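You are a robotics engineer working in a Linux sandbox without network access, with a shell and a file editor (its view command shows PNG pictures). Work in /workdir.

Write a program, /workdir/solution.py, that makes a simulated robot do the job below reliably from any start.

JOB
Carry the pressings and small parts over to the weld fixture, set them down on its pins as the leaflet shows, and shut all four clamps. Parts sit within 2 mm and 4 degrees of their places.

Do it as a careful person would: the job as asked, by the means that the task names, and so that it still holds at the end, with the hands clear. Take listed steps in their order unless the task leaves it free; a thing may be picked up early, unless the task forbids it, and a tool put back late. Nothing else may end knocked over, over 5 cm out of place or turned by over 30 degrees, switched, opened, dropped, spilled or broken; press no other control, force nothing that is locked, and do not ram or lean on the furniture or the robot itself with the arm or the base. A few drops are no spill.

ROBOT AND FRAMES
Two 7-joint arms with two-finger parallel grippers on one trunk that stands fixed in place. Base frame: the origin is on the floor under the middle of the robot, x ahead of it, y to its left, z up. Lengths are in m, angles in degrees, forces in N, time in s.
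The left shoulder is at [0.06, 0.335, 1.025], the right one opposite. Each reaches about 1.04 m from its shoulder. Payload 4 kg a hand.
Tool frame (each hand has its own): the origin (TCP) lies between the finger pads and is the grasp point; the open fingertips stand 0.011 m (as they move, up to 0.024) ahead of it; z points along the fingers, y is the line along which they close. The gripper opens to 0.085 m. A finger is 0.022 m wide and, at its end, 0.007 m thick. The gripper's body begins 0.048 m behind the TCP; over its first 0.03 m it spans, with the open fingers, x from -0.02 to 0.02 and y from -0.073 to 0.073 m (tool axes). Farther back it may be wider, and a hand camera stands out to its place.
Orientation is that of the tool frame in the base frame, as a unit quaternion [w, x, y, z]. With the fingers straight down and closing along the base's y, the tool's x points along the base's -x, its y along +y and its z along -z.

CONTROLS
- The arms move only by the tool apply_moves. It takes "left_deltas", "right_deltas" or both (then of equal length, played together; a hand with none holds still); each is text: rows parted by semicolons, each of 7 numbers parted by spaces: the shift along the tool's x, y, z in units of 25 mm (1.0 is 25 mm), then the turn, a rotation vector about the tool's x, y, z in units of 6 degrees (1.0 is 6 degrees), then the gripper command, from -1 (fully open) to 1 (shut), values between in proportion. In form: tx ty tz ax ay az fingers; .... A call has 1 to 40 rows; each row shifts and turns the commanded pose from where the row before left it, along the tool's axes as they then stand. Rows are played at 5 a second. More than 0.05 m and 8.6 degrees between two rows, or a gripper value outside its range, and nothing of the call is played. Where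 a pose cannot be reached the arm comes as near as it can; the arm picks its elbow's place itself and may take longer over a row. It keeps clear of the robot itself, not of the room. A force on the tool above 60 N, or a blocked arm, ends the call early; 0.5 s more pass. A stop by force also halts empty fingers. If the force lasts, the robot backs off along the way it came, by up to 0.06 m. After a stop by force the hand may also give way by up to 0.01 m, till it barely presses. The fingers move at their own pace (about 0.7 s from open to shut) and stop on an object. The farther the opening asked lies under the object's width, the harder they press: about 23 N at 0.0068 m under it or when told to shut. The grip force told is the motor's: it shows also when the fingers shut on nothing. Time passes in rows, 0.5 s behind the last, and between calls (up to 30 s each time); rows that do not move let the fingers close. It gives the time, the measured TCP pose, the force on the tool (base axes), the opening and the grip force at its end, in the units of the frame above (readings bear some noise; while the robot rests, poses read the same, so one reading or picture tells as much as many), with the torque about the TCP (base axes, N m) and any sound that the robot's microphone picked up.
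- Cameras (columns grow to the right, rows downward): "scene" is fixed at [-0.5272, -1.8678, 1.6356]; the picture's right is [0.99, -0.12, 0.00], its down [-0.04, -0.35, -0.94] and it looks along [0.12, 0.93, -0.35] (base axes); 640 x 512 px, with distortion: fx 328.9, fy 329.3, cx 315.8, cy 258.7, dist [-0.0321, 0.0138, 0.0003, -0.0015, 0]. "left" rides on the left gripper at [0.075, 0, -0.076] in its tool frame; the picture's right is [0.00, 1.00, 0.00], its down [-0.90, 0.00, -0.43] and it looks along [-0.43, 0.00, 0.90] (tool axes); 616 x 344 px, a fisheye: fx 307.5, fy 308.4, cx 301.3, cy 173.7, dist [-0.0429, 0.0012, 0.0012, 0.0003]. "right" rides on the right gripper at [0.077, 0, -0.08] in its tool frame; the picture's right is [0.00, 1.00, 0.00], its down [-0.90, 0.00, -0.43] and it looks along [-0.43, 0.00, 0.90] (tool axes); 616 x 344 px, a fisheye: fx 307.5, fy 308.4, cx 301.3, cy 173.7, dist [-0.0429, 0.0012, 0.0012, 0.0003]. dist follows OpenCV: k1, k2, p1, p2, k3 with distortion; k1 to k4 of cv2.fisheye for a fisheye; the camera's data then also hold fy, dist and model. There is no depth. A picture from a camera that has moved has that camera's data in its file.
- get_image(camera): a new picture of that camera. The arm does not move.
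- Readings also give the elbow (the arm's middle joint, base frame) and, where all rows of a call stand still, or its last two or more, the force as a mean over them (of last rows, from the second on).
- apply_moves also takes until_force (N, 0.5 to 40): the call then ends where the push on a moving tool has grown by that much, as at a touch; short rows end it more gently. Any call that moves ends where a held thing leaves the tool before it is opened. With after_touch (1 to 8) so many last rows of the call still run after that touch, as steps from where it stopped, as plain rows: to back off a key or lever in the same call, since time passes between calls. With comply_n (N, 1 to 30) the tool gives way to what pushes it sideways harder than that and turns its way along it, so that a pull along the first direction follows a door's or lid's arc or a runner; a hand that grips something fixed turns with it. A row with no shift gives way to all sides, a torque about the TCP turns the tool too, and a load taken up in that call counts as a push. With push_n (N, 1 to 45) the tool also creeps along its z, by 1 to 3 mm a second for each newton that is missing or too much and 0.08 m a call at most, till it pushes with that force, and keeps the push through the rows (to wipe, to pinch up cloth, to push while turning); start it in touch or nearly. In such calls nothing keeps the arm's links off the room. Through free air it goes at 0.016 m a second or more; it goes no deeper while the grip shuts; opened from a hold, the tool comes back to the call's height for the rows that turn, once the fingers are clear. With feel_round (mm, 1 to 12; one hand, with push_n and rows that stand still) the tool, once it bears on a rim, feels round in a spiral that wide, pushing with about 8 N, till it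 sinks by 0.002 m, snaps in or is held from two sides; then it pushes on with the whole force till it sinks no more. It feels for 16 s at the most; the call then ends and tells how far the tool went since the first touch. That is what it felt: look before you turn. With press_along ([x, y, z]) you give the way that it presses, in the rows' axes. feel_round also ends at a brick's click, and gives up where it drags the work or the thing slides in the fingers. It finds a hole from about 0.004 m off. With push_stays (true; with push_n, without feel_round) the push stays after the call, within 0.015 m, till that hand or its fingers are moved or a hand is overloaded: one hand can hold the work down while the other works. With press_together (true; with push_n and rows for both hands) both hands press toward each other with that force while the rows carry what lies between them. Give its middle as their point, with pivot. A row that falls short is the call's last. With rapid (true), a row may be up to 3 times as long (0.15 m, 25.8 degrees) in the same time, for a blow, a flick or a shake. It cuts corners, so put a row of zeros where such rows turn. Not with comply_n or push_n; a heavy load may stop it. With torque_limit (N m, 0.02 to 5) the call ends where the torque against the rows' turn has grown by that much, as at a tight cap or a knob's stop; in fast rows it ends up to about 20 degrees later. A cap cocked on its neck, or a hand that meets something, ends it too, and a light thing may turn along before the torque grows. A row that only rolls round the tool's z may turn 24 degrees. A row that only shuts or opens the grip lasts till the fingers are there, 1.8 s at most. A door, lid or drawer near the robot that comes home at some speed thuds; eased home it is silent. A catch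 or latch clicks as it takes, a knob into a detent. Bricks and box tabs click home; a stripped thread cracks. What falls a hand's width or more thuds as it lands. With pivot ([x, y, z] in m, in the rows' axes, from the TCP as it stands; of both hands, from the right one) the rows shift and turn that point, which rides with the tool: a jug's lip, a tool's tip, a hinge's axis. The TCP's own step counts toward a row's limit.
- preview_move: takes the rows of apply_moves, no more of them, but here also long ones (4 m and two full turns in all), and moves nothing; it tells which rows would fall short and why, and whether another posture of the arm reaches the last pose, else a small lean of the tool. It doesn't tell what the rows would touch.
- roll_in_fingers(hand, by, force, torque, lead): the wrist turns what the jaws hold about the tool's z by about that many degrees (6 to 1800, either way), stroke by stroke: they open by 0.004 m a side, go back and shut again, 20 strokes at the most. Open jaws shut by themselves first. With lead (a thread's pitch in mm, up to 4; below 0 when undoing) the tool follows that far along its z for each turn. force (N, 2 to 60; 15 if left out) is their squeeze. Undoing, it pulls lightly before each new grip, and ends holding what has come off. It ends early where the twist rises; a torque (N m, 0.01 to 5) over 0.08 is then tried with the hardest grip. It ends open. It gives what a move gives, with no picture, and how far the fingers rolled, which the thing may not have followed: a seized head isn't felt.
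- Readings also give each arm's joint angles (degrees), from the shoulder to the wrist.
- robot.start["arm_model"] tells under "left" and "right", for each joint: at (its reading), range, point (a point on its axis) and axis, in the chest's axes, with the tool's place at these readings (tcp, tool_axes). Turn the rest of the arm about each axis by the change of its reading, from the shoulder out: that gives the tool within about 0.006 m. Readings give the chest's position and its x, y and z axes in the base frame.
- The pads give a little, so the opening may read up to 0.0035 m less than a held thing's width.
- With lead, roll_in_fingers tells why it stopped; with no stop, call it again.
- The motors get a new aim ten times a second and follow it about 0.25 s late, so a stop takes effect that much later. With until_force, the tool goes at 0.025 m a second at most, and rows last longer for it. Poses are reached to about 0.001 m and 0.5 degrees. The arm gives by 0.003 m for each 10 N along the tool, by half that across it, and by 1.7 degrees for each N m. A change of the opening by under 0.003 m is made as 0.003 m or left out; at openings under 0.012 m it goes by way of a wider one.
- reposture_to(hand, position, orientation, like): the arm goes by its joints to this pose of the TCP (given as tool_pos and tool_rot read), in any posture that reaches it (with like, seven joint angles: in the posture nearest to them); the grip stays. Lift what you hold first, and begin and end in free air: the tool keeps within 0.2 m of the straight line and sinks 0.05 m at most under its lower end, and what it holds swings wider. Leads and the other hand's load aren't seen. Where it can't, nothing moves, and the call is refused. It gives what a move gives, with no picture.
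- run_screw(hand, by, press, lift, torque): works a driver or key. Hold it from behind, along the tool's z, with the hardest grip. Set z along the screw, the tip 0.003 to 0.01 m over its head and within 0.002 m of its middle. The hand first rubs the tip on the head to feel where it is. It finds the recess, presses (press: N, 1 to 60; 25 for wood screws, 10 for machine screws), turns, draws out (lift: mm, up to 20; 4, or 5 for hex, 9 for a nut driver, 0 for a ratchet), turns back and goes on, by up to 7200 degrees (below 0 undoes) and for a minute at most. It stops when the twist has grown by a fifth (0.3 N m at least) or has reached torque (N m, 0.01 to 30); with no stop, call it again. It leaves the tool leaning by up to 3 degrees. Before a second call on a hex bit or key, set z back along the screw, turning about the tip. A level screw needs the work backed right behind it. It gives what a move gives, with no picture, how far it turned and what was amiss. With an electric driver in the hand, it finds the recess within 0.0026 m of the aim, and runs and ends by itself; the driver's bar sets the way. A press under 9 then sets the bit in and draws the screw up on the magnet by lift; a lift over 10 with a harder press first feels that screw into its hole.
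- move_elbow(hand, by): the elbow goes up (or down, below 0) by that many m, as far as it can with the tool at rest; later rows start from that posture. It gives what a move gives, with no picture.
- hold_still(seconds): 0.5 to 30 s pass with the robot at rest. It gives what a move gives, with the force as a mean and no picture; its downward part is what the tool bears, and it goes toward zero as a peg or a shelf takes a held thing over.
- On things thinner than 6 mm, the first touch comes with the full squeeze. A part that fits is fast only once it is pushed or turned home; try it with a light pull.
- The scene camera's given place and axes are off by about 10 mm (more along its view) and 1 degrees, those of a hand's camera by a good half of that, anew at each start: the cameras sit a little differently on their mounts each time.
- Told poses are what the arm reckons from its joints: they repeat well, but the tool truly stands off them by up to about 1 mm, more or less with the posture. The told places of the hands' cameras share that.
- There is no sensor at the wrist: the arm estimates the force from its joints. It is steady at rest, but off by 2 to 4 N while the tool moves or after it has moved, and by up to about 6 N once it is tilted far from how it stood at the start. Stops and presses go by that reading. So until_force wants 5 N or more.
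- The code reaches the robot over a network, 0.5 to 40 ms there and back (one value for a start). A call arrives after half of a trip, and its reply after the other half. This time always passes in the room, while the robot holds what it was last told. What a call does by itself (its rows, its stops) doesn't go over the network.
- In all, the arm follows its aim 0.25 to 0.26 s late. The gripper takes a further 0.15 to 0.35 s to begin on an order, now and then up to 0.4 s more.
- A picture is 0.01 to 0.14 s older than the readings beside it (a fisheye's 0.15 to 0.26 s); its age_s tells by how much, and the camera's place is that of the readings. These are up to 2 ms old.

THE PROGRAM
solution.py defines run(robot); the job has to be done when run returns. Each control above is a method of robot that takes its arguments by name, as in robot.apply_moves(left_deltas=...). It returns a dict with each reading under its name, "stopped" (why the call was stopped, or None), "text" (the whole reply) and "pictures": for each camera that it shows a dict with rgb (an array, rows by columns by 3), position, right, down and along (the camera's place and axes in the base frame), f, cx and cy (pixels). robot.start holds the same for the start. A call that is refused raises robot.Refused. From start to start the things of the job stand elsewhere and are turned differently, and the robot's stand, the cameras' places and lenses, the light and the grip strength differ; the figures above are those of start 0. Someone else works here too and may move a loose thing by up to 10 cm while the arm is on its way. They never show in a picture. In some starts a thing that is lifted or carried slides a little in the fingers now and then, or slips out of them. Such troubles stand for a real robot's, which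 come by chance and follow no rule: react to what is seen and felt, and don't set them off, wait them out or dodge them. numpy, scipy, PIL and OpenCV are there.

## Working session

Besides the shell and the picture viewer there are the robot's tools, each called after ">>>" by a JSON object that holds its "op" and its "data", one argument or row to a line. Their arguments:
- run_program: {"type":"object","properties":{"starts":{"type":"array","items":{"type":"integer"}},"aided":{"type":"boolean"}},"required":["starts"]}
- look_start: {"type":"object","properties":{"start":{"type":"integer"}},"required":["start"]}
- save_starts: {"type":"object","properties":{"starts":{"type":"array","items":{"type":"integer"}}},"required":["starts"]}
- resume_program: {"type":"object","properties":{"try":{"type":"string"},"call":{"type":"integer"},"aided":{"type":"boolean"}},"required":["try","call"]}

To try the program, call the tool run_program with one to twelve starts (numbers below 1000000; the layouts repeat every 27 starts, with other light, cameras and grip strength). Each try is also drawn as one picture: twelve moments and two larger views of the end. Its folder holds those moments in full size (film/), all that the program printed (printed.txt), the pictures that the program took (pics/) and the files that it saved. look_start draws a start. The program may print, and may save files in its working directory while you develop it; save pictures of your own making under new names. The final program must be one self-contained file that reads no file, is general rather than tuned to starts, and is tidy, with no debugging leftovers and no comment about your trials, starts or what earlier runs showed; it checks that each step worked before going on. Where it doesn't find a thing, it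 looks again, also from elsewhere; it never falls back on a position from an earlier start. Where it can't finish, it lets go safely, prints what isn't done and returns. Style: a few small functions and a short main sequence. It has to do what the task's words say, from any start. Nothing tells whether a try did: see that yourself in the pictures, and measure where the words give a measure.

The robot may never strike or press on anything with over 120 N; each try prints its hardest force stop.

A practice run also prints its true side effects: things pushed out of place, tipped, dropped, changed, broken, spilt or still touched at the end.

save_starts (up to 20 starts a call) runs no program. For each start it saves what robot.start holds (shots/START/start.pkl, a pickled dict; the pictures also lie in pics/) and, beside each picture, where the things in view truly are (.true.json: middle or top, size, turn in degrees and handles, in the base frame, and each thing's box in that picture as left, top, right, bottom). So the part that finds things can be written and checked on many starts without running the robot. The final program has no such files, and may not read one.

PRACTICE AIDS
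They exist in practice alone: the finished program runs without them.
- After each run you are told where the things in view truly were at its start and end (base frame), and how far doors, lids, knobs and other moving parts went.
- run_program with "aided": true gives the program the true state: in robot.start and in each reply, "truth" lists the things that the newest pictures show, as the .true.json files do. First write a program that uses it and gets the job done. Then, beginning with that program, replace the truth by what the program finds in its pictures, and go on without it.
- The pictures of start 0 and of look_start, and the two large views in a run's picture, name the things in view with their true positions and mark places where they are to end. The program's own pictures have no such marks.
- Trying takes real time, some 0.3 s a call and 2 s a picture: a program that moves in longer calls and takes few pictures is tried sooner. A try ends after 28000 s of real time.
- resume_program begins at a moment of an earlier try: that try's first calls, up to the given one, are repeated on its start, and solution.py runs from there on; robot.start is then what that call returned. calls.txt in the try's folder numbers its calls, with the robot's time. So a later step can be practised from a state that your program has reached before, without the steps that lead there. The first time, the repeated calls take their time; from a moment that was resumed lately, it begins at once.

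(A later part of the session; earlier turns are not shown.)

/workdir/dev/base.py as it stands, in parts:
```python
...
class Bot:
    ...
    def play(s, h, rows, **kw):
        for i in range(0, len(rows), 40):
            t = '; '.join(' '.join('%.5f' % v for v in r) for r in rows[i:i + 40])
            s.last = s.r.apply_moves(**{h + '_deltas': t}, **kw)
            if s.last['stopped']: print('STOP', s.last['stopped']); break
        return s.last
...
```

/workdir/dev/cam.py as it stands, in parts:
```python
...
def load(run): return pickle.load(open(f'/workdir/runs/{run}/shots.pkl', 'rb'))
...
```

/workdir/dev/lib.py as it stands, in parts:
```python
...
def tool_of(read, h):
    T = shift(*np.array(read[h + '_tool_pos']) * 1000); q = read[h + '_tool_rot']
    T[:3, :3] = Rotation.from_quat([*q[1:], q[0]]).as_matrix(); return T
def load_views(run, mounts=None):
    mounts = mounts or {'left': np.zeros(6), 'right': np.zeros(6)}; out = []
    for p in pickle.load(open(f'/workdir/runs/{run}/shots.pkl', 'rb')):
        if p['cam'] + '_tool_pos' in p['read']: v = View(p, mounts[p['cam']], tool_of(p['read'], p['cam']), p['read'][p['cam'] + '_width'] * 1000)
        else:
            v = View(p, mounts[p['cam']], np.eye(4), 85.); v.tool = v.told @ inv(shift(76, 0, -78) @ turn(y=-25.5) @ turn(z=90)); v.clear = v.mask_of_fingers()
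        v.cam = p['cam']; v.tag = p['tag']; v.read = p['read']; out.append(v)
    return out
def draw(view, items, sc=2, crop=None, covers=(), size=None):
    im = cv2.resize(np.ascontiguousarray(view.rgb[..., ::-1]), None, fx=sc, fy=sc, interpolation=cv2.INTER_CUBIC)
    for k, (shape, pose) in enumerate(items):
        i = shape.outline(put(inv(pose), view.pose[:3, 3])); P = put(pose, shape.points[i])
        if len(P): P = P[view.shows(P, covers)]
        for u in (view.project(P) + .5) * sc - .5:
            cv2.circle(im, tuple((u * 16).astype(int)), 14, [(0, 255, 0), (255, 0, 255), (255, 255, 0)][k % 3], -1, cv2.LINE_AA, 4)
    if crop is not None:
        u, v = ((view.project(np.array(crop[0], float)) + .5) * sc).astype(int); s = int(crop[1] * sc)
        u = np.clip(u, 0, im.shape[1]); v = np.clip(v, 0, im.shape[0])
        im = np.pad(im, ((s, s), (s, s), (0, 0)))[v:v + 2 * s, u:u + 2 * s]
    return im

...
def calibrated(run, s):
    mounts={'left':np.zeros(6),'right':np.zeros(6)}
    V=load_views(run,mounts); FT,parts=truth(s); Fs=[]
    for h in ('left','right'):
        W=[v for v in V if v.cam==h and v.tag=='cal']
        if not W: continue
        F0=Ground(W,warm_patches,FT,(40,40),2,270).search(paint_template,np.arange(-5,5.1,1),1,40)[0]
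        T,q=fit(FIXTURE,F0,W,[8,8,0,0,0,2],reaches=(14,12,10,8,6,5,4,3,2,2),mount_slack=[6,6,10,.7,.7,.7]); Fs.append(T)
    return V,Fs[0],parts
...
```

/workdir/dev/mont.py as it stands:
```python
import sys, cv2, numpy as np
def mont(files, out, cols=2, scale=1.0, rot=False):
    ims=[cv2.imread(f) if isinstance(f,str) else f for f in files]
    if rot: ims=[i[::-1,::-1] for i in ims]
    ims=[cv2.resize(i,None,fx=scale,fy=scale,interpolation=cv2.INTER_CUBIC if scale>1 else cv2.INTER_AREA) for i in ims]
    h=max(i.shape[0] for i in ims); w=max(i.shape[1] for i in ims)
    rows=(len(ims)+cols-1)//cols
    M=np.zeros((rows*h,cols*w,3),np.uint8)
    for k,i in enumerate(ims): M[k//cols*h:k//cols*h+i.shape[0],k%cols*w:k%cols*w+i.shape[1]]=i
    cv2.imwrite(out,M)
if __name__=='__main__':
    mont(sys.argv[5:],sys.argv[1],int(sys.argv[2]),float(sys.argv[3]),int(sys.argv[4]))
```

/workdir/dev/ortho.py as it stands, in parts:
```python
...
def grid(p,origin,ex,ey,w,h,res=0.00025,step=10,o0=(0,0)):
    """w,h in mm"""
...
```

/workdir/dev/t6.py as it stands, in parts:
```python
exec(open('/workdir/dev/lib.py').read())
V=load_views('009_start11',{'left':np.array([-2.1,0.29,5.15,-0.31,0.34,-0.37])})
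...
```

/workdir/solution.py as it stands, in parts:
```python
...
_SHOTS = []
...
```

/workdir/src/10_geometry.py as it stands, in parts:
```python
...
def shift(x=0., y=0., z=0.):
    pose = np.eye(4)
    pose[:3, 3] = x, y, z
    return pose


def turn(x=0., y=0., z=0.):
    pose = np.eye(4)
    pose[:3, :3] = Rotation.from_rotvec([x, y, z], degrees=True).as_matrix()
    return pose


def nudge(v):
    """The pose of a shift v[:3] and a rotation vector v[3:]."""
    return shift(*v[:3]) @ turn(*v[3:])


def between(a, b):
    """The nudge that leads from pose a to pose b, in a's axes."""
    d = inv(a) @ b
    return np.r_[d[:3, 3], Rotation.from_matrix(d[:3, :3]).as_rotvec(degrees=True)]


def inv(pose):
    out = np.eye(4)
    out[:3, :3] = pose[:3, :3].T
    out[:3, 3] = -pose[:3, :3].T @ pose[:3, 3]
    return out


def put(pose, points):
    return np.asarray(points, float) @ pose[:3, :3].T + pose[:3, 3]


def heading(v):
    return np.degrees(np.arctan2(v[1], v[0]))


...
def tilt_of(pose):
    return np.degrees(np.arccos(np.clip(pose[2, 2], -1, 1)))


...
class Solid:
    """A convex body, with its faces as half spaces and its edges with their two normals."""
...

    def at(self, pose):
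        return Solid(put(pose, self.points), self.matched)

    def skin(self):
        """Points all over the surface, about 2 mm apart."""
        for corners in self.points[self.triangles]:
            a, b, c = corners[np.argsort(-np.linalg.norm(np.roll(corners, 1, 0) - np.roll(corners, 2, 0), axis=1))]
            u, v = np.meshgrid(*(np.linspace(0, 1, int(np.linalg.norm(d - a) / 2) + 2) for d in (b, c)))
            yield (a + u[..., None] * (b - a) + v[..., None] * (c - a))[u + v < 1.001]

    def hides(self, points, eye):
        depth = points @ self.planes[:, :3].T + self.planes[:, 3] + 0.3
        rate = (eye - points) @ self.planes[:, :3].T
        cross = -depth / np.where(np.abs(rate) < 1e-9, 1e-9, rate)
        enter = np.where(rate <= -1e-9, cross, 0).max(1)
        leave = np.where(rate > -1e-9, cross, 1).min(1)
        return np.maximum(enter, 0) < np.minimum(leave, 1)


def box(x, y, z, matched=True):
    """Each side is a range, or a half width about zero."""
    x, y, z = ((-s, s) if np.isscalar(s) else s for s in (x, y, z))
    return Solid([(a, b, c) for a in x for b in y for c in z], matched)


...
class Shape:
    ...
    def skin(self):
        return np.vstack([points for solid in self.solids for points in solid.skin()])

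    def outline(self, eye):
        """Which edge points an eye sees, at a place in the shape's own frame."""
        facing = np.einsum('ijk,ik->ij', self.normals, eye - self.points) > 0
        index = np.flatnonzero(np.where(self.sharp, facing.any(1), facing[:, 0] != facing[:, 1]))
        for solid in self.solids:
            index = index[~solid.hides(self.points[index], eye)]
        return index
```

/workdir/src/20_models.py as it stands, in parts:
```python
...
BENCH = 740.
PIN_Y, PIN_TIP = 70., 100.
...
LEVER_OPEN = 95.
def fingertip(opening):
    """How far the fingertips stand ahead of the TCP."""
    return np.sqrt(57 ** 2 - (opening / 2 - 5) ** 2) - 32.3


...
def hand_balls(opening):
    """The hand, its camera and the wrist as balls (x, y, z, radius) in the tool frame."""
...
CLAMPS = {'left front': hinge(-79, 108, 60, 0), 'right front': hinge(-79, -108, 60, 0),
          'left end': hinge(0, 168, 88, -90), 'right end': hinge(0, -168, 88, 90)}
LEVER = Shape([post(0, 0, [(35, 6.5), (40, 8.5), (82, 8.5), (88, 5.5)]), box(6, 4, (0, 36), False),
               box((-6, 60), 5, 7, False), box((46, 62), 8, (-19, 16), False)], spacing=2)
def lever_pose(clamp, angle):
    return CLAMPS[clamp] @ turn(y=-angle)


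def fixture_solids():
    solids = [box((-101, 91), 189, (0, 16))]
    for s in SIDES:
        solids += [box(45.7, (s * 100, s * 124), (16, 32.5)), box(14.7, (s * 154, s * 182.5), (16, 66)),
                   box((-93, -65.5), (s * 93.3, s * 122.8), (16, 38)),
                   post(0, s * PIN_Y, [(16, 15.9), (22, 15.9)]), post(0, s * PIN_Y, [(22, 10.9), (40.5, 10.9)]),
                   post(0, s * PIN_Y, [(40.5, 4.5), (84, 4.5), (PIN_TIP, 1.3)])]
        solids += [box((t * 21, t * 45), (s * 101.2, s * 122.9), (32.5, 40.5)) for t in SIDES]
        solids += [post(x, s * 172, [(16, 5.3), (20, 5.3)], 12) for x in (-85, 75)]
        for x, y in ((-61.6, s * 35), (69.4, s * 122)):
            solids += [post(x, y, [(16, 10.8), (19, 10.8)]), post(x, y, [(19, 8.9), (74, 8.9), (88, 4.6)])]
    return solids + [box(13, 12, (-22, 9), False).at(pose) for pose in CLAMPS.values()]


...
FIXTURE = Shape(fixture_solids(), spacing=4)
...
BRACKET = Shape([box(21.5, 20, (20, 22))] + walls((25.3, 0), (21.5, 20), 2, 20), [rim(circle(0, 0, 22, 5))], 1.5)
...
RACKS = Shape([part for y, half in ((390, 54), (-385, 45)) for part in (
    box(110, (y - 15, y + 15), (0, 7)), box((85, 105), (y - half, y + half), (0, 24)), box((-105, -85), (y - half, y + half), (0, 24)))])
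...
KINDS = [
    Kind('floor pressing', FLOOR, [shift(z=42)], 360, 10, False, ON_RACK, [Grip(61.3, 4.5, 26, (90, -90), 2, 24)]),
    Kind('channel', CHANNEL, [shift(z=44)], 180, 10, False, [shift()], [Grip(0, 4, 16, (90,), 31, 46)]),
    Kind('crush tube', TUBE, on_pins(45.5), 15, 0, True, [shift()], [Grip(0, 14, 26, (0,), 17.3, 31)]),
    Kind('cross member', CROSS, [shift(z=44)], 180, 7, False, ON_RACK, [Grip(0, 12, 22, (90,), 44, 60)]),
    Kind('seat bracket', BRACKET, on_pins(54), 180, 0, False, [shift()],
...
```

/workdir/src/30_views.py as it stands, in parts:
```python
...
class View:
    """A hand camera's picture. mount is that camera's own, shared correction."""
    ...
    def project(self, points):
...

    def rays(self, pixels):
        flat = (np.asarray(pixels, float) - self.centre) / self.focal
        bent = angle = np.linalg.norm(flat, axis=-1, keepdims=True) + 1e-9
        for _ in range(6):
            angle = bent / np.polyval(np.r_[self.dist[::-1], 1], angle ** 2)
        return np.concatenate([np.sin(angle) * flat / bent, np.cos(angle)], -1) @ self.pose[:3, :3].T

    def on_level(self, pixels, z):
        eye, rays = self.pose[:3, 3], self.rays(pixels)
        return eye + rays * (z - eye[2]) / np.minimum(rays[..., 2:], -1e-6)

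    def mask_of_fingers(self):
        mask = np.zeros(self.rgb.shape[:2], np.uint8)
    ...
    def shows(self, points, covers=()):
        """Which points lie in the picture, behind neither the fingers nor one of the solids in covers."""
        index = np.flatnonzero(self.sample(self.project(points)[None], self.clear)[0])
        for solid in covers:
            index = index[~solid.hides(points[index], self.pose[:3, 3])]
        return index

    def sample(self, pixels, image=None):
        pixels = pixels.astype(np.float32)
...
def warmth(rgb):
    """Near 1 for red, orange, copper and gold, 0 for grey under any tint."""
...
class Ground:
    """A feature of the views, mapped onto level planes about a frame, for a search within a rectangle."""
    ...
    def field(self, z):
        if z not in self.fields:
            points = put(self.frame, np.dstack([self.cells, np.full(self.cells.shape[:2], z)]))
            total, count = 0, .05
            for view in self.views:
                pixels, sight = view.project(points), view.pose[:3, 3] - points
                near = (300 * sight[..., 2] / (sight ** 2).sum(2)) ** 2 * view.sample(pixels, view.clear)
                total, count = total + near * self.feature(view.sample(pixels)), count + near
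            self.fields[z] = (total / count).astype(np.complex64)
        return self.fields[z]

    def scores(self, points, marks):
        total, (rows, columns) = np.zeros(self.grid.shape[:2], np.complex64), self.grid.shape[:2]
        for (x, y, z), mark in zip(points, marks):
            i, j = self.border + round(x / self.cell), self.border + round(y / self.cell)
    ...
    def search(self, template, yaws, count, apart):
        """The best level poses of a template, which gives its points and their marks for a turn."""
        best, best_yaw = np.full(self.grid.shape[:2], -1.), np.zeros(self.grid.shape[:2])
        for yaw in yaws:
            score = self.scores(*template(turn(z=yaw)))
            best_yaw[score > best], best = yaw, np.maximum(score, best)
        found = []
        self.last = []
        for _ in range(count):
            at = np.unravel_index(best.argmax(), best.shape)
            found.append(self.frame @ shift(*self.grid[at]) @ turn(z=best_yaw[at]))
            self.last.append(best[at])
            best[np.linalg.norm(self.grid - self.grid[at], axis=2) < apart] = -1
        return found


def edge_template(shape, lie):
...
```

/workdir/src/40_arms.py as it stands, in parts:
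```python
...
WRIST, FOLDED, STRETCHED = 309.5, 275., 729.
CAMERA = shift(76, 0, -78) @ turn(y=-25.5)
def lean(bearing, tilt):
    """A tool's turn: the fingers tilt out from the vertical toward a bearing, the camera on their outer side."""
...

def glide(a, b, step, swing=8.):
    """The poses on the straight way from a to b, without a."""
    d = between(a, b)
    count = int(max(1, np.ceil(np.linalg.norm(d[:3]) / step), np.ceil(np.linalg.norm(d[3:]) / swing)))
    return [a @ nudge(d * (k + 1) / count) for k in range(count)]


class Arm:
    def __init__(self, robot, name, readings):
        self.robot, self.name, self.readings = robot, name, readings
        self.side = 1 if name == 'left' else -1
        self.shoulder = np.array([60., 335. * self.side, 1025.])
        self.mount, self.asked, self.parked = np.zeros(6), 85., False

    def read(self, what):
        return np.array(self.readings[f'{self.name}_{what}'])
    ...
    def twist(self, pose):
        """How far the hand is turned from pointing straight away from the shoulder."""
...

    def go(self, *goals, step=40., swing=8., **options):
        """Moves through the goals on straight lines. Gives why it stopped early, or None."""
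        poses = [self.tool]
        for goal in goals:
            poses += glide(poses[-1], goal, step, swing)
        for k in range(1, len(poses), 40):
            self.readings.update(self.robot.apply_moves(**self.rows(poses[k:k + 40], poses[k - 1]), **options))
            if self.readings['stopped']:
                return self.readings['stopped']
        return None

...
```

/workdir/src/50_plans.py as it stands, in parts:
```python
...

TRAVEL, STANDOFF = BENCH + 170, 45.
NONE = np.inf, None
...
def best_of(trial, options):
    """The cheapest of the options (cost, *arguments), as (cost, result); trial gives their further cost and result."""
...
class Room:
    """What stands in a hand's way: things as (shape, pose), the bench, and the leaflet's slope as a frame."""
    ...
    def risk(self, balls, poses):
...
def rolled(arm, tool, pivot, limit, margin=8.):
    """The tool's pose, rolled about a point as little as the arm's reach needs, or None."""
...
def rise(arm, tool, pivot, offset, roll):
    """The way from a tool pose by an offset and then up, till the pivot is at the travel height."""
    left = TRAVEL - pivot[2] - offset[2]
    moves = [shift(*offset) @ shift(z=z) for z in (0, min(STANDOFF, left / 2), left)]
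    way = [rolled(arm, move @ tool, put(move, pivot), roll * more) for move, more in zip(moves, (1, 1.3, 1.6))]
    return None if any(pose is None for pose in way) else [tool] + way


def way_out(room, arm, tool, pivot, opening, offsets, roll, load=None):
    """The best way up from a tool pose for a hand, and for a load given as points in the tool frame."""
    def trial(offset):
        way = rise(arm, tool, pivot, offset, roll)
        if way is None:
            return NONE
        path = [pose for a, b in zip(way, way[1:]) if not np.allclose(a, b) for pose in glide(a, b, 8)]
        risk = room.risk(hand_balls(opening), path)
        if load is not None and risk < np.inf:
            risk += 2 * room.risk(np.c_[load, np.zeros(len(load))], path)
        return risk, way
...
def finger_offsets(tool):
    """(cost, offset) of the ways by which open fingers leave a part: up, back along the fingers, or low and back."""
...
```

```bash
cd /workdir && python3 - <<'EOF'
s=open('src/10_geometry.py').read()
s=s.replace('''    def at(self, pose):
        return Solid(put(pose, self.points), self.matched)

''','')
s=s.replace('''        for solid in self.solids:
            index = index[~solid.hides(self.points[index], eye)]
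        return index''','''        return index[~self.hides(self.points[index], eye)]''')
s=s.replace('''    def outline(self, eye):''','''    def hides(self, points, eye):
        return np.any([solid.hides(points, eye) for solid in self.solids], 0)

    def outline(self, eye):''')
open('src/10_geometry.py','w').write(s)
s=open('src/20_models.py').read()
s=s.replace("[box(13, 12, (-22, 9), False).at(pose) for pose in CLAMPS.values()]","[Solid(put(pose, box(13, 12, (-22, 9)).points), False) for pose in CLAMPS.values()]")
open('src/20_models.py','w').write(s)
s=open('src/30_views.py').read()
s=s.replace('''behind neither the fingers nor one of the solids in covers."""''','''behind neither the fingers nor one of the covers (shape, pose)."""''')
s=s.replace('''        for solid in covers:
            index = index[~solid.hides(points[index], self.pose[:3, 3])]
''','''        for shape, pose in covers:
            index = index[~shape.hides(put(inv(pose), points[index]), put(inv(pose), self.pose[:3, 3]))]
''')
s=s.replace('''    def rays(self, pixels):
        flat = (np.asarray(pixels, float) - self.centre) / self.focal
        bent = angle = np.linalg.norm(flat, axis=-1, keepdims=True) + 1e-9
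        for _ in range(6):
            angle = bent / np.polyval(np.r_[self.dist[::-1], 1], angle ** 2)
        return np.concatenate([np.sin(angle) * flat / bent, np.cos(angle)], -1) @ self.pose[:3, :3].T

    def on_level(self, pixels, z):
        eye, rays = self.pose[:3, 3], self.rays(pixels)
        return eye + rays * (z - eye[2]) / np.minimum(rays[..., 2:], -1e-6)

''','')
s=s.replace('''        """The best level poses of a template, which gives its points and their marks for a turn."""''','''        """The best (score, level pose) of a template, which gives its points and their marks for a turn."""''')
s=s.replace('''        self.last = []
''','').replace('''            self.last.append(best[at])
''','').replace("found.append(self.frame @ shift(*self.grid[at]) @ turn(z=best_yaw[at]))","found.append((best[at], self.frame @ shift(*self.grid[at]) @ turn(z=best_yaw[at])))")
s=s.replace('''            points = put(self.frame, np.dstack([self.cells, np.full(self.cells.shape[:2], z)]))
            total, count = 0, .05
            for view in self.views:
                pixels, sight = view.project(points), view.pose[:3, 3] - points
                near = (300 * sight[..., 2] / (sight ** 2).sum(2)) ** 2 * view.sample(pixels, view.clear)
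                total, count = total + near * self.feature(view.sample(pixels)), count + near
            self.fields[z] = (total / count).astype(np.complex64)
''','''            points = put(self.frame, np.dstack([self.cells, np.full(self.cells.shape[:2], z)]))
            total, count = np.zeros(points.shape[:2], np.complex64), np.full(points.shape[:2], .05, np.float32)
            for view in self.views:
                seen = np.nonzero(view.sample(view.project(points[::8, ::8]), view.clear))
                if len(seen[0]):
                    part = tuple(slice(max(0, 8 * k.min() - 8), 8 * k.max() + 8) for k in seen)
                    pixels, sight = view.project(points[part]), view.pose[:3, 3] - points[part]
                    near = (300 * sight[..., 2] / (sight ** 2).sum(2)) ** 2 * view.sample(pixels, view.clear)
                    total[part] += near * self.feature(view.sample(pixels))
                    count[part] += near
            self.fields[z] = total / count
''')
open('src/30_views.py','w').write(s)

s=open('src/40_arms.py').read()
a=s.index('    def go(self')
s=s[:a]+'''    def play(self, poses, **options):
        """Moves through the poses, a row each. True if the hand came to the last."""
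        poses = [self.tool] + poses
        for k in range(1, len(poses), 40):
            self.readings.update(self.robot.apply_moves(**self.rows(poses[k:k + 40], poses[k - 1]), **options))
            miss = between(poses[k:k + 40][-1], self.tool)
            if self.readings['stopped'] or np.linalg.norm(miss[:3]) > 6 or np.linalg.norm(miss[3:]) > 4:
                return False
        return True

    def go(self, *goals, step=30., **options):
        """Moves through the goals on straight lines."""
        return self.play(path_through([self.tool, *goals], step), **options)

    def feel(self, *goals, force=10):
        """Moves slowly, and stops at a touch."""
        return self.go(*goals, step=5., until_force=force)

    def sweep(self, goal):
        """A long move in free air: the wrist goes straight, and the hand turns by way of the front."""
        ends = [pose @ shift(z=-WRIST) for pose in (self.tool, goal)]
        wrists = [end[:3, 3] - self.shoulder for end in ends]
        turns = [heading(wrist) + self.twist(pose) for wrist, pose in zip(wrists, (self.tool, goal))]
        leans = [turn(z=-angle) @ shift(*-end[:3, 3]) @ end for angle, end in zip(turns, ends)]
        poses = []
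        for s in np.linspace(0, 1, 200):
            wrist = wrists[0] + s * (wrists[1] - wrists[0])
            wrist[:2] *= max(1, np.sqrt(max(0, (FOLDED + 60 * np.sin(np.pi * s)) ** 2 - wrist[2] ** 2)) / np.hypot(*wrist[:2]))
            poses.append(shift(*self.shoulder + wrist) @ turn(z=turns[0] + s * (turns[1] - turns[0]))
                         @ leans[0] @ nudge(s * between(*leans)) @ shift(z=WRIST))
        count = np.ceil(199 * max(strides(a, b, 30) for a, b in zip(poses, poses[1:])))
        rows = [poses[round(k)] for k in np.linspace(0, 199, int(count) + 1)[1:-1]] + [goal]
        return self.play(rows) or self.reposture(goal)

    def reposture(self, pose):
        """Goes to a pose by the joints, into the arm's plain posture."""
        plain = [-heading(pose[:3, 3] - self.shoulder), 20, 0, 90, 0, 50, 0]
        try:
            self.readings.update(self.robot.reposture_to(
                hand=self.name, position=list(pose[:3, 3] / 1000), like=plain,
                orientation=list(np.roll(Rotation.from_matrix(pose[:3, :3]).as_quat(), 1))))
        except self.robot.Refused:
            return False
        return not self.readings['stopped']

    def grip(self, opening):
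        self.asked = opening
        self.go(self.tool)

    def park(self):
        """Draws the hand back beside the robot."""
        home = shift(280, 540 * self.side, 1060) @ lean(42 * self.side, 20)
        if self.tool[2, 3] < 1000:
            self.sweep(home)
        self.parked = self.reposture(home)

    def viewpoint(self, target, distance, swing=0., roll=0., least_tilt=25):
        """The nearest and most upright tool pose in reach from which the camera faces a target, or None."""
        for far in (distance, distance + 60, distance + 150):
            for tilt in range(least_tilt, 71, 5):
                pose = lean(heading(target - self.shoulder) + swing, tilt) @ turn(z=roll)
                pose[:3, 3] = target - put(pose @ CAMERA, (0, 0, far))
                if self.reaches(pose, 20) and pose[2, 3] > BENCH + 185:
                    return pose
        return None

    def look(self):
        self.readings.update(self.robot.hold_still(seconds=.5))
        picture = self.robot.get_image(camera=self.name)['pictures'][self.name]
        return View(picture, self.mount, self.tool, self.opening)
'''
a=s.index('def glide'); b=s.index('class Arm')
s=s[:a]+'''def strides(a, b, step):
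    """How many rows of a length it takes from one pose to another."""
    d = between(a, b)
    return max(np.linalg.norm(d[:3]) / step, np.linalg.norm(d[3:]) / 6)


def path_through(poses, step):
    """The poses on straight lines from the first through the others, without the first."""
    legs = [(a, between(a, b), int(np.ceil(strides(a, b, step) - 1e-3))) for a, b in zip(poses, poses[1:])]
    return [a @ nudge(d * (k + 1) / count) for a, d, count in legs for k in range(count)] or poses[-1:]


'''+s[b:]
open('src/40_arms.py','w').write(s)

s=open('src/50_plans.py').read()
s=s.replace("path = [pose for a, b in zip(way, way[1:]) if not np.allclose(a, b) for pose in glide(a, b, 8)]","path = path_through(way, 8)")
s=s.replace("TRAVEL, STANDOFF = BENCH + 170, 45.","TRAVEL = BENCH + 170")
s=s.replace('''    left = TRAVEL - pivot[2] - offset[2]
    moves = [shift(*offset) @ shift(z=z) for z in (0, min(STANDOFF, left / 2), left)]
''','''    height = pivot[2] + offset[2]
    pause = max(height + 15, BENCH + PIN_TIP + 8) if pivot[2] > BENCH + 35 else height + 45
    moves = [shift(*offset) @ shift(z=z - height) for z in (height, pause, TRAVEL)]
''')
s=s.replace('''"""The way from a tool pose by an offset and then up, till the pivot is at the travel height."""''','''"""The way from a tool pose by an offset, up to a pause (over the pins, if on them) and on to the travel height."""''')
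s+='''

def plan_clamp(room, arms, hinge, angle):
    """The best (arm, approach, swing, retreat) to take a lever by its handle's sides and raise it."""
    def trial(arm, facing, first, last):
        swing = [shift(*put(hinge @ turn(y=-a), (0, 0, 70))) @ lean(heading(hinge[:3, 0]) + 90 - 90 * facing, facing * tilt)
                 @ shift(z=12 - fingertip(17)) for a, tilt in np.linspace((angle, first), (0, last), 13)]
        strain = max(arm.strain(pose) if arm.reaches(pose, 8) else np.inf for pose in swing)
        if strain == np.inf:
            return NONE
        (cost, approach), (more, retreat) = (
            way_out(room, arm, pose, put(pose, (0, 0, 25)) - (0, 0, 10), 36, finger_offsets(pose), 0) for pose in (swing[0], swing[-1]))
        return strain + max(cost, more, room.risk(hand_balls(17), swing)), (arm, approach, swing, retreat)

    return best_of(trial, [((60 - first + last) / 10 + arm.parked, arm, facing, first, last) for arm in arms
                           for facing in SIDES for first in range(-10, 61, 10) for last in range(max(first - 60, -50), first + 1, 10)
                           if min(facing * first, facing * last) >= -10])[1]
'''
open('src/50_plans.py','w').write(s)
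EOF
cat > src/60_bench.py <<'EOF'


# ---------------------------------------------------------------- what stands on the bench

SPOTS = [(-130, 430), (50, 450), (60, 230), (-130, 220), (-130, 0), (-130, -220), (60, -230), (50, -450), (-130, -430)]


class Unfinished(Exception):
    pass


class Part:
    def __init__(self, kind):
        self.kind, self.pose, self.seat, self.last_seen = kind, None, None, None

    def lose(self):
        self.pose, self.last_seen = None, self.pose[:3, 3]


def paint_search(views, frame, half, yaws):
    return Ground(views, warm_patches, frame, half, 3, 270).search(paint_template, yaws, 1, 0)[0]


class Bench:
    """The fixture, its levers and the parts as last seen, and the arms that work on them."""

    def __init__(self, robot):
        readings = dict(robot.start)
        self.all_arms = [Arm(robot, name, readings) for name in ('left', 'right')]
        self.arms, self.fixture = self.all_arms, None
        self.parts = [Part(kind) for kind in KINDS for _ in kind.seats]
        self.levers = dict.fromkeys(CLAMPS, LEVER_OPEN)

    def things(self, *without):
        """(shape, pose) of all that is known, but for some parts, levers or shapes."""
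        things = [(FIXTURE, FIXTURE, self.fixture), (RACKS, RACKS, self.fixture)]
        things += [(clamp, LEVER, self.fixture @ lever_pose(clamp, angle)) for clamp, angle in self.levers.items()]
        things += [(part, part.kind.shape, part.pose) for part in self.parts if part.pose is not None]
        return [(shape, pose) for key, shape, pose in things if key not in without]

    def room(self, without):
        """The leaflet leans back from a line behind the plate, or behind the part that is to be taken."""
        foot = 110.
        if without in self.parts:
            foot = max(foot, put(inv(self.fixture) @ without.pose, without.kind.shape.corners)[:, 0].max() + 10)
        return Room(self.things(without), self.fixture @ shift(x=foot) @ turn(y=-54))

    def use(self, arm):
        for other in self.all_arms:
            if other is not arm and not other.parked:
                other.park()
        arm.parked = False

    def nearest_arm(self, point):
        return min(self.arms, key=lambda arm: np.linalg.norm(point - arm.shoulder))

    def look_at(self, point, distance=290, arm=None, **how):
        """A list of one view of a point, or of none if it is out of reach."""
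        arm = arm or self.nearest_arm(point)
        pose = arm.viewpoint(point, distance, **how)
        if pose is None:
            return []
        self.use(arm)
        arm.asked = 85.
        arm.sweep(pose)
        return [arm.look()]

    def calibrate(self, arm, first):
        """Solves the fixture's pose together with the mount of an arm's camera. Gives the views."""
        views = []
        for swings in ((0, -40, 40), (-20, 20), (-55, 55)):
            for swing in swings:
                views += self.look_at(put(self.fixture, (0, 0, 40)), 280, arm, swing=swing, roll=.9 * swing, least_tilt=35)
            arm.mount[:] = 0
            pose = paint_search(views, self.fixture, (60, 60), np.arange(-8, 8.1, 1))[1]
            for seen, reaches in ((views, (14, 12, 10, 8, 6, 5, 4, 3)), (views + [first], (6, 4, 3, 2, 2))):
                pose, agreed = fit(FIXTURE, pose, seen, (8, 8, 0, 0, 0, 2), self.things(FIXTURE), reaches,
                                   mount_slack=(6, 6, 10, .7, .7, .7))
            if agreed > .45:
                self.fixture = pose
                return views
        raise Unfinished('the fixture was not found')

    def explore(self):
        """Finds the fixture, calibrates the hand cameras on it and looks for the parts."""
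        first = {arm: arm.look() for arm in self.arms}
        self.fixture = paint_search(list(first.values()), shift(550, 0, BENCH), (450, 850), np.arange(-90, 91, 2.5))[1]
        self.use(None)
        spots = [put(self.fixture, (x, y, 10)) for x, y in SPOTS]
        self.arms = [arm for arm in self.arms if any(self.nearest_arm(spot) is arm for spot in spots)]
        views = []
        for arm in self.arms[::-1]:
            views += self.calibrate(arm, first[arm])
            views += [view for spot in spots[::-arm.side] if self.nearest_arm(spot) is arm for view in self.look_at(spot)]
        self.search(views, self.parts)

    def refit(self, part, pose, views, slack, **how):
        """A part's pose and agreement from the nearest views that show it."""
        shape, covers = part.kind.shape, self.things(part)
        shown = [view for view in views if len(view.shows(put(pose, shape.points[::4]), covers)) > len(shape.points) / 16]
        shown.sort(key=lambda view: np.linalg.norm(view.pose[:3, 3] - pose[:3, 3]))
        shown = [view for view in shown if view.mount is shown[0].mount][:3]
        if not shown:
            return pose, np.nan
        pose, agreed = fit(shape, pose, shown, slack, covers, **how)
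        points = put(pose, shape.skin[::len(shape.skin) // 200])
        warm = warmth(shown[0].sample(shown[0].project(points)[None])[0][shown[0].shows(points, covers)])
        return pose, agreed - .3 * (len(warm) > 0 and part.kind.warm and warm.mean() < .12)

    def taken(self, pose, part):
        """Whether the middle of a part would lie in another known one."""
        middle = put(pose, part.kind.shape.corners.mean(0))
        return any(np.linalg.norm(put(other.pose, other.kind.shape.corners.mean(0)) - middle) < 14
                   for other in self.parts if other.pose is not None and other.seat is None)

    def search(self, views, parts):
        """Looks in the views for those of the parts whose place isn't known."""
        ground = Ground(views, edge_directions, self.fixture @ shift(x=-20), (220, 580), 2, 170)
        for part in (part for part in parts if part.pose is None):
            kind, best = part.kind, (.42, None)
            size = np.ptp(kind.shape.corners, axis=0).max()
            for lie in kind.lies:
                yaws = np.arange(0, kind.period, min(15, 600 / size))
                for score, guess in ground.search(edge_template(kind.shape, lie), yaws, 3 if size > 100 else 14, 15):
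                    slack = (5, 5, 8, 5, 5, 5) if len(kind.lies) > 1 else (5, 5, 0, 0, 0, 5)
                    pose, agreed = self.refit(part, guess @ lie, views, slack)
                    if (score + agreed) / 2 > best[0] and not self.taken(pose, part):
                        best = (score + agreed) / 2, pose
                if best[0] > .55:
                    break
            part.pose = best[1]

    def seek(self, part):
        """Looks for a part: where it was last, then all over the bench, then from other sides."""
        spots = [put(self.fixture, (x, y, 10)) for x, y in SPOTS]
        rounds = [[(spot, swing) for spot in spots] for swing in (0, 45, -45)]
        if part.last_seen is not None:
            rounds.insert(0, [(np.r_[part.last_seen[:2], BENCH + 10], swing) for swing in (-40, 40)])
        views = []
        for looks in rounds:
            views += [view for spot, swing in looks for view in self.look_at(spot, swing=swing, least_tilt=25 + abs(swing) // 4)]
            self.search(views, [part])
            if part.pose is not None:
                return
        raise Unfinished(f'a {part.kind.name} was not found')

    def fixture_in(self, view):
        """The fixture's pose as one view has it, which is where that hand has to go."""
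        pose, agreed = fit(FIXTURE, self.fixture, [view], (2, 2, .3, .1, .1, .3), self.things(FIXTURE), (5, 3, 2, 2))
        return pose if agreed > .3 else self.fixture

    def see_lever(self, clamp, view):
        """Measures a lever's angle by its red handle."""
        hinge, angles = self.fixture_in(view) @ CLAMPS[clamp], np.arange(-5, LEVER_OPEN + 6, 2.5)
        points = np.array([put(hinge @ turn(y=-a), [(x, 0, z) for x in (-5, 0, 5) for z in range(42, 87, 4)]) for a in angles])
        colours = view.sample(view.project(points))
        red = np.clip(1 - 1.6 * colours[..., 1] / (colours[..., 0] + 5), 0, .3).mean(1)
        guess = hinge @ turn(y=-angles[red.argmax()])
        pose, agreed = fit(LEVER, guess, [view], (.3, .3, .3, 0, 10, 0), self.things(clamp))
        if agreed > .3:
            self.levers[clamp] = -between(hinge, pose)[4]
        return agreed > .3
EOF
cat > src/70_job.py <<'EOF'


# ---------------------------------------------------------------- the job

ATTEMPTS = 6


def offset(kind, pose, goal):
    """How far a part is from a goal: sideways at its ends, in height, and in lean."""
    d = between(goal, pose)
    return np.hypot(*d[:2]) + (len(kind.seats) == 1) * PIN_Y * np.radians(abs(d[5])), d[2], np.hypot(*d[3:5])


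def see_in_hand(bench, part, arm, view, held):
    """A carried part's pose in the tool frame, or None if the picture doesn't show it there."""
    rock = 2.5 * (len(part.kind.seats) == 1)
    grasp, best = arm.tool @ shift(z=15), (.25, None)
    for slip in (shift(), shift(z=-4), shift(z=-8)):
        pose, agreed = fit(part.kind.shape, slip @ arm.tool @ held, [view], (4, 1.5, 4, rock, 5, rock),
                           reaches=(12, 9, 6, 4, 3, 2), about=grasp)
        best = (agreed, pose) if agreed > best[0] else best
        if best[0] > .5:
            break
    if best[1] is None:
        return None
    part.pose = best[1]
    return inv(arm.tool) @ part.pose


def pick_up(bench, part, plan):
    """Takes a part and lifts it to the travel height. Gives its pose in the tool frame, or None."""
    arm, fix, part.pose = plan.arm, shift(), plan.start
    bench.use(arm)
    arm.asked = 85.
    arm.sweep(plan.approach[3])
    for pause in plan.approach[3:1:-1]:
        arm.go(fix @ pause)
        slack = (4, 4, 2, 2, 2, 3) if len(part.kind.lies) > 1 else (4, 4, 0, 0, 0, 5 * (part.kind.period > 15))
        pose, agreed = bench.refit(part, part.pose, [arm.look()], slack)
        if agreed < .22:
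            arm.go(plan.approach[3])
            return part.lose()
        part.pose, fix, arm.asked = pose, pose @ inv(plan.start), plan.grip.wide
    approach, lift = ([fix @ pose for pose in way] for way in (plan.approach, plan.lift))
    if not arm.feel(*approach[2::-1]):
        arm.go(*approach[1:])
        return part.lose()
    arm.grip(0)
    if abs(arm.opening - plan.grip.width) < 6 and arm.feel(*lift[1:3], force=20) and arm.go(lift[3]):
        held = see_in_hand(bench, part, arm, arm.look(), inv(plan.hold))
        if held is not None:
            return held
    return put_back(part, plan, lift, approach)


def put_back(part, plan, lift, approach):
    arm = plan.arm
    if arm.opening > plan.grip.width - 6:
        arm.feel(*[pose for pose in lift[2::-1] if pose[2, 3] < arm.tool[2, 3] + 1])
    arm.grip(plan.grip.wide)
    arm.go(*approach[1:])
    return part.lose()


def set_down(bench, part, plan, held):
    """Brings a held part over its goal, lines it up there, lowers it and lets go."""
    arm, fix = plan.arm, shift()

    def tool_at(k):
        pose = fix @ plan.lower[k] @ inv(plan.hold)
        tool = rolled(arm, pose @ inv(held), pose[:3, 3], part.kind.roll, 0)
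        return pose @ inv(held) if tool is None else tool

    arm.sweep(tool_at(3))
    for k in (3, 2, 2):
        arm.go(tool_at(k))
        view = arm.look()
        held = see_in_hand(bench, part, arm, view, held)
        if held is None:
            raise Unfinished('lost in hand')
        fix = bench.fixture_in(view) @ inv(bench.fixture)
        if k == 2 and np.linalg.norm(between(arm.tool, tool_at(2)) / (1, 1, 1, .7, .7, .7)) < 1.5:
            break
    arm.go(tool_at(2))
    arm.feel(tool_at(0))
    see_in_hand(bench, part, arm, arm.look(), held)
    print('   in hand at seat', offset(part.kind, part.pose, fix @ plan.goal))
    arm.grip(plan.grip.wide)
    move = arm.tool @ inv(plan.retreat[0])
    arm.go(*(move @ pose for pose in plan.retreat[1:3]))
    pose, agreed = bench.refit(part, fix @ plan.goal, [arm.look()], (1, 1, 4, 2, 2, 3))
    print('   seated', offset(part.kind, pose, fix @ plan.goal), agreed)
    arm.go(plan.retreat[3])
    part.pose = plan.goal
    return True


def assemble(bench, kind):
    """Sets the parts of a kind down on their seats."""
    parts = [part for part in bench.parts if part.kind is kind]
    for _ in range(ATTEMPTS * len(parts)):
        loose = [part for part in parts if part.seat is None]
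        if not loose:
            return
        for part in loose:
            if part.pose is None:
                bench.seek(part)
        loose.sort(key=lambda part: -put(inv(bench.fixture), part.pose[:3, 3])[1])
        part, seat = loose[0], min(set(range(len(parts))) - {part.seat for part in parts})
        plan = plan_move(bench.room(part), bench.arms, kind, part.pose, [bench.fixture @ kind.seats[seat]])[1]
        if plan is None:
            raise Unfinished(f'no grip was found for a {kind.name}')
        held = pick_up(bench, part, plan)
        if held is not None and set_down(bench, part, plan, held):
            part.seat = seat
    if any(part.seat is None for part in parts):
        raise Unfinished(f'a {kind.name} could not be set down')


def shut(bench, clamp):
    plan = plan_clamp(bench.room(clamp), bench.arms, bench.fixture @ CLAMPS[clamp], bench.levers[clamp])
    arm, approach, swing, retreat = plan
    bench.use(arm)
    arm.asked = 85.
    arm.sweep(approach[3])
    view = arm.look()
    bench.see_lever(clamp, view)
    print('   lever before', bench.levers[clamp])
    fix = bench.fixture_in(view) @ inv(bench.fixture)
    arm.asked = 36.
    arm.go(fix @ approach[2])
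    arm.feel(fix @ approach[1], fix @ approach[0])
    arm.grip(0)
    for pose in swing[1:]:
        arm.feel(fix @ pose, force=30)
    arm.grip(36.)
    arm.go(*(fix @ pose for pose in retreat[1:]))
    arm.grip(85.)
    bench.see_lever(clamp, arm.look())
    print('   lever after', bench.levers[clamp])


def run(robot):
    bench = Bench(robot)
    try:
        bench.explore()
        for kind in KINDS:
            assemble(bench, kind)
        for clamp in CLAMPS:
            shut(bench, clamp)
    except Unfinished as reason:
        print(f'Not finished: {reason}.')
    bench.use(None)
EOF
cat > dev/dbg.py <<'EOF'


# ---- development tracing (not part of the final program)
import pickle as _pickle, time as _time, sys as _sys
np.set_printoptions(precision=2, suppress=True, linewidth=200, legacy='1.25')
_T0 = _time.time(); _SHOTS = []; _CLOCK = [0]; _B = []; _LOG = open('trace.txt', 'w')
def _say(*a): print('[%5.1f %4d]' % (_CLOCK[0], _time.time() - _T0), *a, file=_LOG, flush=True)
def _who(n=2):
    f = _sys._getframe(n); out = []
    while f and len(out) < 2:
        if not f.f_code.co_name.startswith(('_', '<')) and f.f_code.co_name not in ('go', 'feel', 'play'): out.append(f.f_code.co_name)
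        f = f.f_back
    return '<'.join(out)
def _loc(p):
    if not _B or _B[0].fixture is None: return p[:3, 3].round(1)
    q = inv(_B[0].fixture) @ p; return '%s yaw %.1f tilt %.1f' % (q[:3, 3].round(1), heading(q[:3, 0]), tilt_of(q))
_init = Bench.__init__
def _binit(self, robot): _init(self, robot); _B[:] = [self]
Bench.__init__ = _binit
def _look(self):
    self.readings.update(self.robot.hold_still(seconds=.5))
    pic = dict(self.robot.get_image(camera=self.name)['pictures'][self.name]); v = View(pic, self.mount, self.tool, self.opening)
    pic['cam'] = self.name; pic['tag'] = _who(); pic['mount'] = self.mount.copy()
    pic['read'] = {k: x for k, x in self.readings.items() if k not in ('pictures', 'text', 'truth', 'arm_model')}
    if _B: pic['state'] = dict(fixture=_B[0].fixture, levers=dict(_B[0].levers), parts=[(p.kind.name, p.pose, p.seat) for p in _B[0].parts])
    pic['rgb'] = cv2.imencode('.png', pic['rgb'])[1]
    v.number = len(_SHOTS); _SHOTS.append(0)
    with open('shots.pkl', 'ab') as f: _pickle.dump(pic, f)
    _say('look #%d' % v.number, self.name, pic['tag']); return v
Arm.look = _look
_play = Arm.play
def _dplay(self, poses, **o):
    ok = _play(self, poses, **o); _CLOCK[0] = self.readings['clock']
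    _say('  move', _who(), len(poses), o or '', '' if ok else 'FAIL %s | %s' % (self.readings['stopped'], self.readings['text'][:200].replace('\n', ' ')), 'err', between(poses[-1], self.tool).round(1), 'F', self.read('contact_force'), 'w %.1f' % self.opening, 'q', self.read('joint angles').round().astype(int),
         'SOUND ' + str(self.readings.get('sound')) if self.readings.get('sound') else '')
    return ok
Arm.play = _dplay
_rep = Arm.reposture
def _drep(self, pose):
    ok = _rep(self, pose); _CLOCK[0] = self.readings['clock']; _say('  reposture', self.name, _who(), ok, self.read('joint angles').round().astype(int)); return ok
Arm.reposture = _drep
_fit = fit; _FITS = open('fits.pkl', 'wb')
_NAMES = {id(globals()[n]): n for n in ('FIXTURE', 'LEVER', 'FLOOR', 'CHANNEL', 'TUBE', 'CROSS', 'BRACKET', 'NUT')}
def fit(shape, pose, views, *a, **k):
    out, q = _fit(shape, pose, views, *a, **k); who = _who()
    if 'search' not in who:
        _say('    fit', _NAMES[id(shape)], who, 'q %.2f' % q, 'moved', between(pose, out).round(1), _loc(out), views[0].mount if 'mount_slack' in k else '')
        _pickle.dump((_NAMES[id(shape)], who, [v.number for v in views], pose, out, q), _FITS); _FITS.flush()
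    return out, q
_search = Bench.search
def _dsearch(self, views, parts, *a, **k):
    todo = [p for p in parts if p.pose is None]; _search(self, views, parts, *a, **k)
    for p in todo: _say('found', p.kind.name, None if p.pose is None else _loc(p.pose))
Bench.search = _dsearch
_plan = plan_move
def plan_move(room, arms, kind, start, goals, *a, **k):
    c, p = _plan(room, arms, kind, start, goals, *a, **k)
    _say('PLAN', kind.name, _loc(start), 'cost %.1f' % c, *(() if p is None else (p.arm.name, 'w', p.grip.width, 'tilt %.0f' % (180 - tilt_of(p.hold)), 'twist %.0f %.0f' % (p.arm.twist(p.lift[0]), p.arm.twist(p.lower[0])),
         'to', _loc(p.lower[0] @ inv(p.hold)), 'out', (p.approach[1] - p.approach[0])[:3, 3].round(), (p.lift[1] - p.lift[0])[:3, 3].round())))
    return c, p
_print = print
def print(*a, **k):
    if 'file' not in k: _print('>>>', *a, file=_LOG, flush=True)
    _print(*a, **k)
EOF
python3 - <<'EOF'
s=open('/workdir/dev/lib.py').read()
a=s.index('def load_views'); b=s.index('def draw')
s=s[:a]+'''def unpickle(path):
    out = []
    with open(path, 'rb') as f:
        while True:
            try: x = pickle.load(f)
            except EOFError: return out
            out += x if isinstance(x, list) else [x]
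def load_views(run, mounts=None):
    shots = unpickle(f'/workdir/runs/{run}/shots.pkl'); out = []
    mounts = mounts or {p['cam']: p['mount'] for p in shots}
    for p in shots:
        if p['rgb'].ndim < 3: p['rgb'] = cv2.imdecode(p['rgb'], 1)
        v = View(p, mounts[p['cam']], tool_of(p['read'], p['cam']), p['read'][p['cam'] + '_width'] * 1000)
        v.cam = p['cam']; v.tag = p['tag']; v.read = p['read']; v.state = p.get('state'); v.number = len(out); out.append(v)
    return out
'''+s[b:]
s=s.replace("np.arange(-5,5.1,1),1,40)[0]","np.arange(-5,5.1,1),1,40)[0][1]")
s+='''
class FakeRobot:
    start = {}
def bench_at(view):
    b = Bench(FakeRobot); st = view.state; b.fixture = st['fixture']; b.levers = dict(st['levers'])
    for p, (n, pose, seat) in zip(b.parts, st['parts']): p.pose, p.seat = pose, seat
    return b
def show(run, numbers, out='/tmp/m.png', cols=3, sc=1):
    V = load_views(run); fits = unpickle(f'/workdir/runs/{run}/fits.pkl'); ims = []
    for n in numbers:
        last = {}
        for f in fits:
            if f[2][0] == n and (f[0] not in last or not f[5] < last[f[0]][5]): last[f[0]] = f
        im = draw(V[n], [(globals()[f[0]], f[4]) for f in last.values() if f[0] != 'FIXTURE' or len(last) == 1], sc)
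        cv2.putText(im, f'{n} {V[n].tag} ' + ' '.join('%s %.2f' % (f[0], f[5]) for f in last.values()), (4, 14), 0, .45, (0, 255, 255)); ims.append(im)
    mont(ims, out, cols)
'''
open('/workdir/dev/lib.py','w').write(s)
EOF
cat > dev/t7.py <<'EOF'
exec(open('/workdir/dev/lib.py').read())
for s in (0,7,11):
    V,F,parts=calibrated(f'008_start{s}',s)
    b=Bench(FakeRobot); b.fixture=F; t=time.time(); b.search(V,b.parts); print(s,time.time()-t)
    for p in b.parts:
        print('  ',p.kind.name,None if p.pose is None else min((between(P,p.pose) for k,P in parts if k==p.kind.name),key=lambda e:np.linalg.norm(e[:2])))
    for c in CLAMPS:
        t=time.time(); pl=plan_clamp(b.room(c),b.arms,F@CLAMPS[c],95); print(c,pl[0].name,[round(180-tilt_of(pl[2][k])) for k in (0,-1)],pl[0].twist(pl[2][0]).round(),round(time.time()-t,1),[ (b.see_lever(c,v),round(b.levers[c],1)) for v in V if v.tag=='cal']); b.levers[c]=95
EOF
python3 dev/t7.py
```

```text
0 18.263861656188965
   floor pressing [-1.64  2.04  0.12  0.15 -0.96 -0.05]
   channel [0.47 2.29 0.   0.   0.   0.91]
   crush tube [-1.31 -1.36  0.    0.    0.   27.56]
   crush tube [ -1.98   1.2    0.     0.     0.   -47.43]
   cross member [-1.77  3.08  1.05  0.26 -0.49  0.17]
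   seat bracket [-93.21 -36.72   0.     0.     0.    21.54]
   seat bracket [  2.47  -1.38   0.     0.     0.   179.72]
   weld nut [  2.05   1.96  -0.5    0.     0.   178.12]
   weld nut [ -1.98   1.23  -0.5    0.     0.   -59.38]
left front left [60, 0] 53.0 0.2 [(False, 95.0), (False, 95.0), (True, np.float64(95.0)), (True, np.float64(95.5)), (False, np.float64(95.5)), (True, np.float64(95.6))]
right front right [50, 10] -31.0 0.0 [(True, np.float64(95.0)), (True, np.float64(95.9)), (False, np.float64(95.9)), (True, np.float64(55.4)), (True, np.float64(94.7)), (False, np.float64(94.7))]
left end left [60, 10] -100.0 0.2 [(False, 95.0), (False, 95.0), (True, np.float64(96.0)), (True, np.float64(96.8)), (True, np.float64(100.2)), (True, np.float64(96.3))]
right end right [50, 10] 109.0 0.2 [(True, np.float64(96.8)), (True, np.float64(96.1)), (True, np.float64(96.9)), (True, np.float64(96.9)), (True, np.float64(95.7)), (False, np.float64(95.7))]
7 19.800312519073486
   floor pressing [-1.08  2.24 -0.83 -0.31 -0.08  0.41]
   channel [  -1.87   -1.69    0.     -0.     -0.   -179.18]
   crush tube [  1.93  -0.56   0.     0.     0.   142.87]
   crush tube [ 0.84 -2.34  0.    0.    0.   96.64]
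   cross member [ 0.09  1.88  1.2   0.04  0.72 -0.03]
   seat bracket [-1.49  1.5   0.    0.    0.   -0.29]
   seat bracket [-165.65   83.09    0.      0.      0.     11.07]
   weld nut [  0.04  -1.14  -0.5    0.     0.   117.56]
   weld nut [-1.18 -2.46 -0.5   0.    0.   55.6 ]
left front left [60, 0] 53.0 0.1 [(False, 95.0), (False, 95.0), (True, np.float64(95.0)), (True, np.float64(95.2)), (False, np.float64(95.2)), (True, np.float64(95.8))]
right front right [50, 10] -32.0 0.0 [(True, np.float64(95.6)), (True, np.float64(95.9)), (False, np.float64(95.9)), (True, np.float64(95.5)), (True, np.float64(95.0)), (True, np.float64(100.2))]
left end left [60, 10] -100.0 0.1 [(False, 95.0), (False, 95.0), (True, np.float64(95.9)), (True, np.float64(97.4)), (True, np.float64(96.8)), (True, np.float64(96.7))]
right end right [50, 10] 109.0 0.2 [(True, np.float64(96.5)), (True, np.float64(96.1)), (True, np.float64(96.6)), (True, np.float64(96.8)), (True, np.float64(95.8)), (False, np.float64(95.8))]
11 41.336833477020264
   floor pressing [  0.32  -0.09   0.21 -10.41  -0.21  -0.13]
   channel [ 0.37  3.14  0.    0.    0.   -0.12]
   crush tube [ -0.76   2.27   0.     0.     0.   -32.4 ]
   crush tube [  0.95  -1.44   0.     0.     0.   167.36]
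   cross member [ 0.38  3.21  1.25 -0.27  0.69  0.05]
   seat bracket [-0.58  1.6   0.    0.    0.    0.1 ]
   seat bracket [-0.62 -3.65  0.    0.    0.   89.96]
   weld nut [  3.14  -0.21  -0.5    0.     0.   176.81]
   weld nut [-2.71 -2.11 -0.5   0.    0.   56.99]
left front left [60, 0] 47.0 0.0 [(False, 95.0), (False, 95.0), (True, np.float64(95.0)), (True, np.float64(95.2)), (False, np.float64(95.2)), (True, np.float64(96.1))]
right front right [50, 10] -39.0 0.0 [(True, np.float64(94.8)), (True, np.float64(95.9)), (False, np.float64(95.9)), (False, np.float64(95.9)), (True, np.float64(95.2)), (False, np.float64(95.2))]
left end left [60, 0] -104.0 0.1 [(False, 95.0), (False, 95.0), (True, np.float64(96.1)), (True, np.float64(97.9)), (True, np.float64(97.3)), (True, np.float64(96.5))]
right end right [50, 10] 104.0 0.1 [(True, np.float64(95.6)), (True, np.float64(96.0)), (True, np.float64(96.9)), (False, np.float64(96.9)), (True, np.float64(96.2)), (False, np.float64(96.2))]
```

```bash
cd /workdir && cat > dev/t8.py <<'EOF'
exec(open('/workdir/dev/lib.py').read())
ims=[]
for s in (0,7,11):
    V,F,parts=calibrated(f'008_start{s}',s)
    b=Bench(FakeRobot); b.fixture=F; part=[p for p in b.parts if p.kind.name=='seat bracket'][0]
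    for k,P in parts:
        if k!='seat bracket': continue
        r=[b.refit(part,P@turn(z=a),V,(5,5,0,0,0,5)) for a in (0,90)]
        W=sorted([v for v in V if len(v.shows(put(P,BRACKET.points[::4]),b.things()))>len(BRACKET.points)/16],key=lambda v:np.linalg.norm(v.pose[:3,3]-P[:3,3]))[:3]
        print(s,[round(x[1],2) for x in r],[[round(fit(BRACKET,P@turn(z=a),[v],(5,5,0,0,0,5),b.things())[1],2) for a in (0,90)] for v in W])
        for v in (W*3)[:3]:
            T=fit(BRACKET,P,[v],(5,5,0,0,0,5),b.things())[0]
            ims+=[draw(v,[],3.5,(P[:3,3]+(0,0,10),42)),draw(v,[(BRACKET,T)],3.5,(P[:3,3]+(0,0,10),42))]
mont(ims,'/tmp/m.png',6)
EOF
python3 dev/t8.py
```

```text
0 [0.5, 0.29] [[0.53, 0.27], [0.59, 0.23], [0.55, 0.66]]
0 [0.37, 0.24] [[0.63, 0.34], [0.77, 0.41], [0.75, 0.17]]
7 [0.4, 0.39] [[0.35, 0.23], [0.37, 0.57], [0.58, 0.23]]
7 [0.59, 0.26] [[0.66, 0.24], [0.5, 0.38], [0.59, 0.52]]
11 [0.38, 0.33] [[0.38, 0.33], [0.31, 0.27], [0.16, 0.18]]
11 [0.61, 0.21] [[0.7, 0.34], [0.86, 0.23], [0.64, 0.47]]
```

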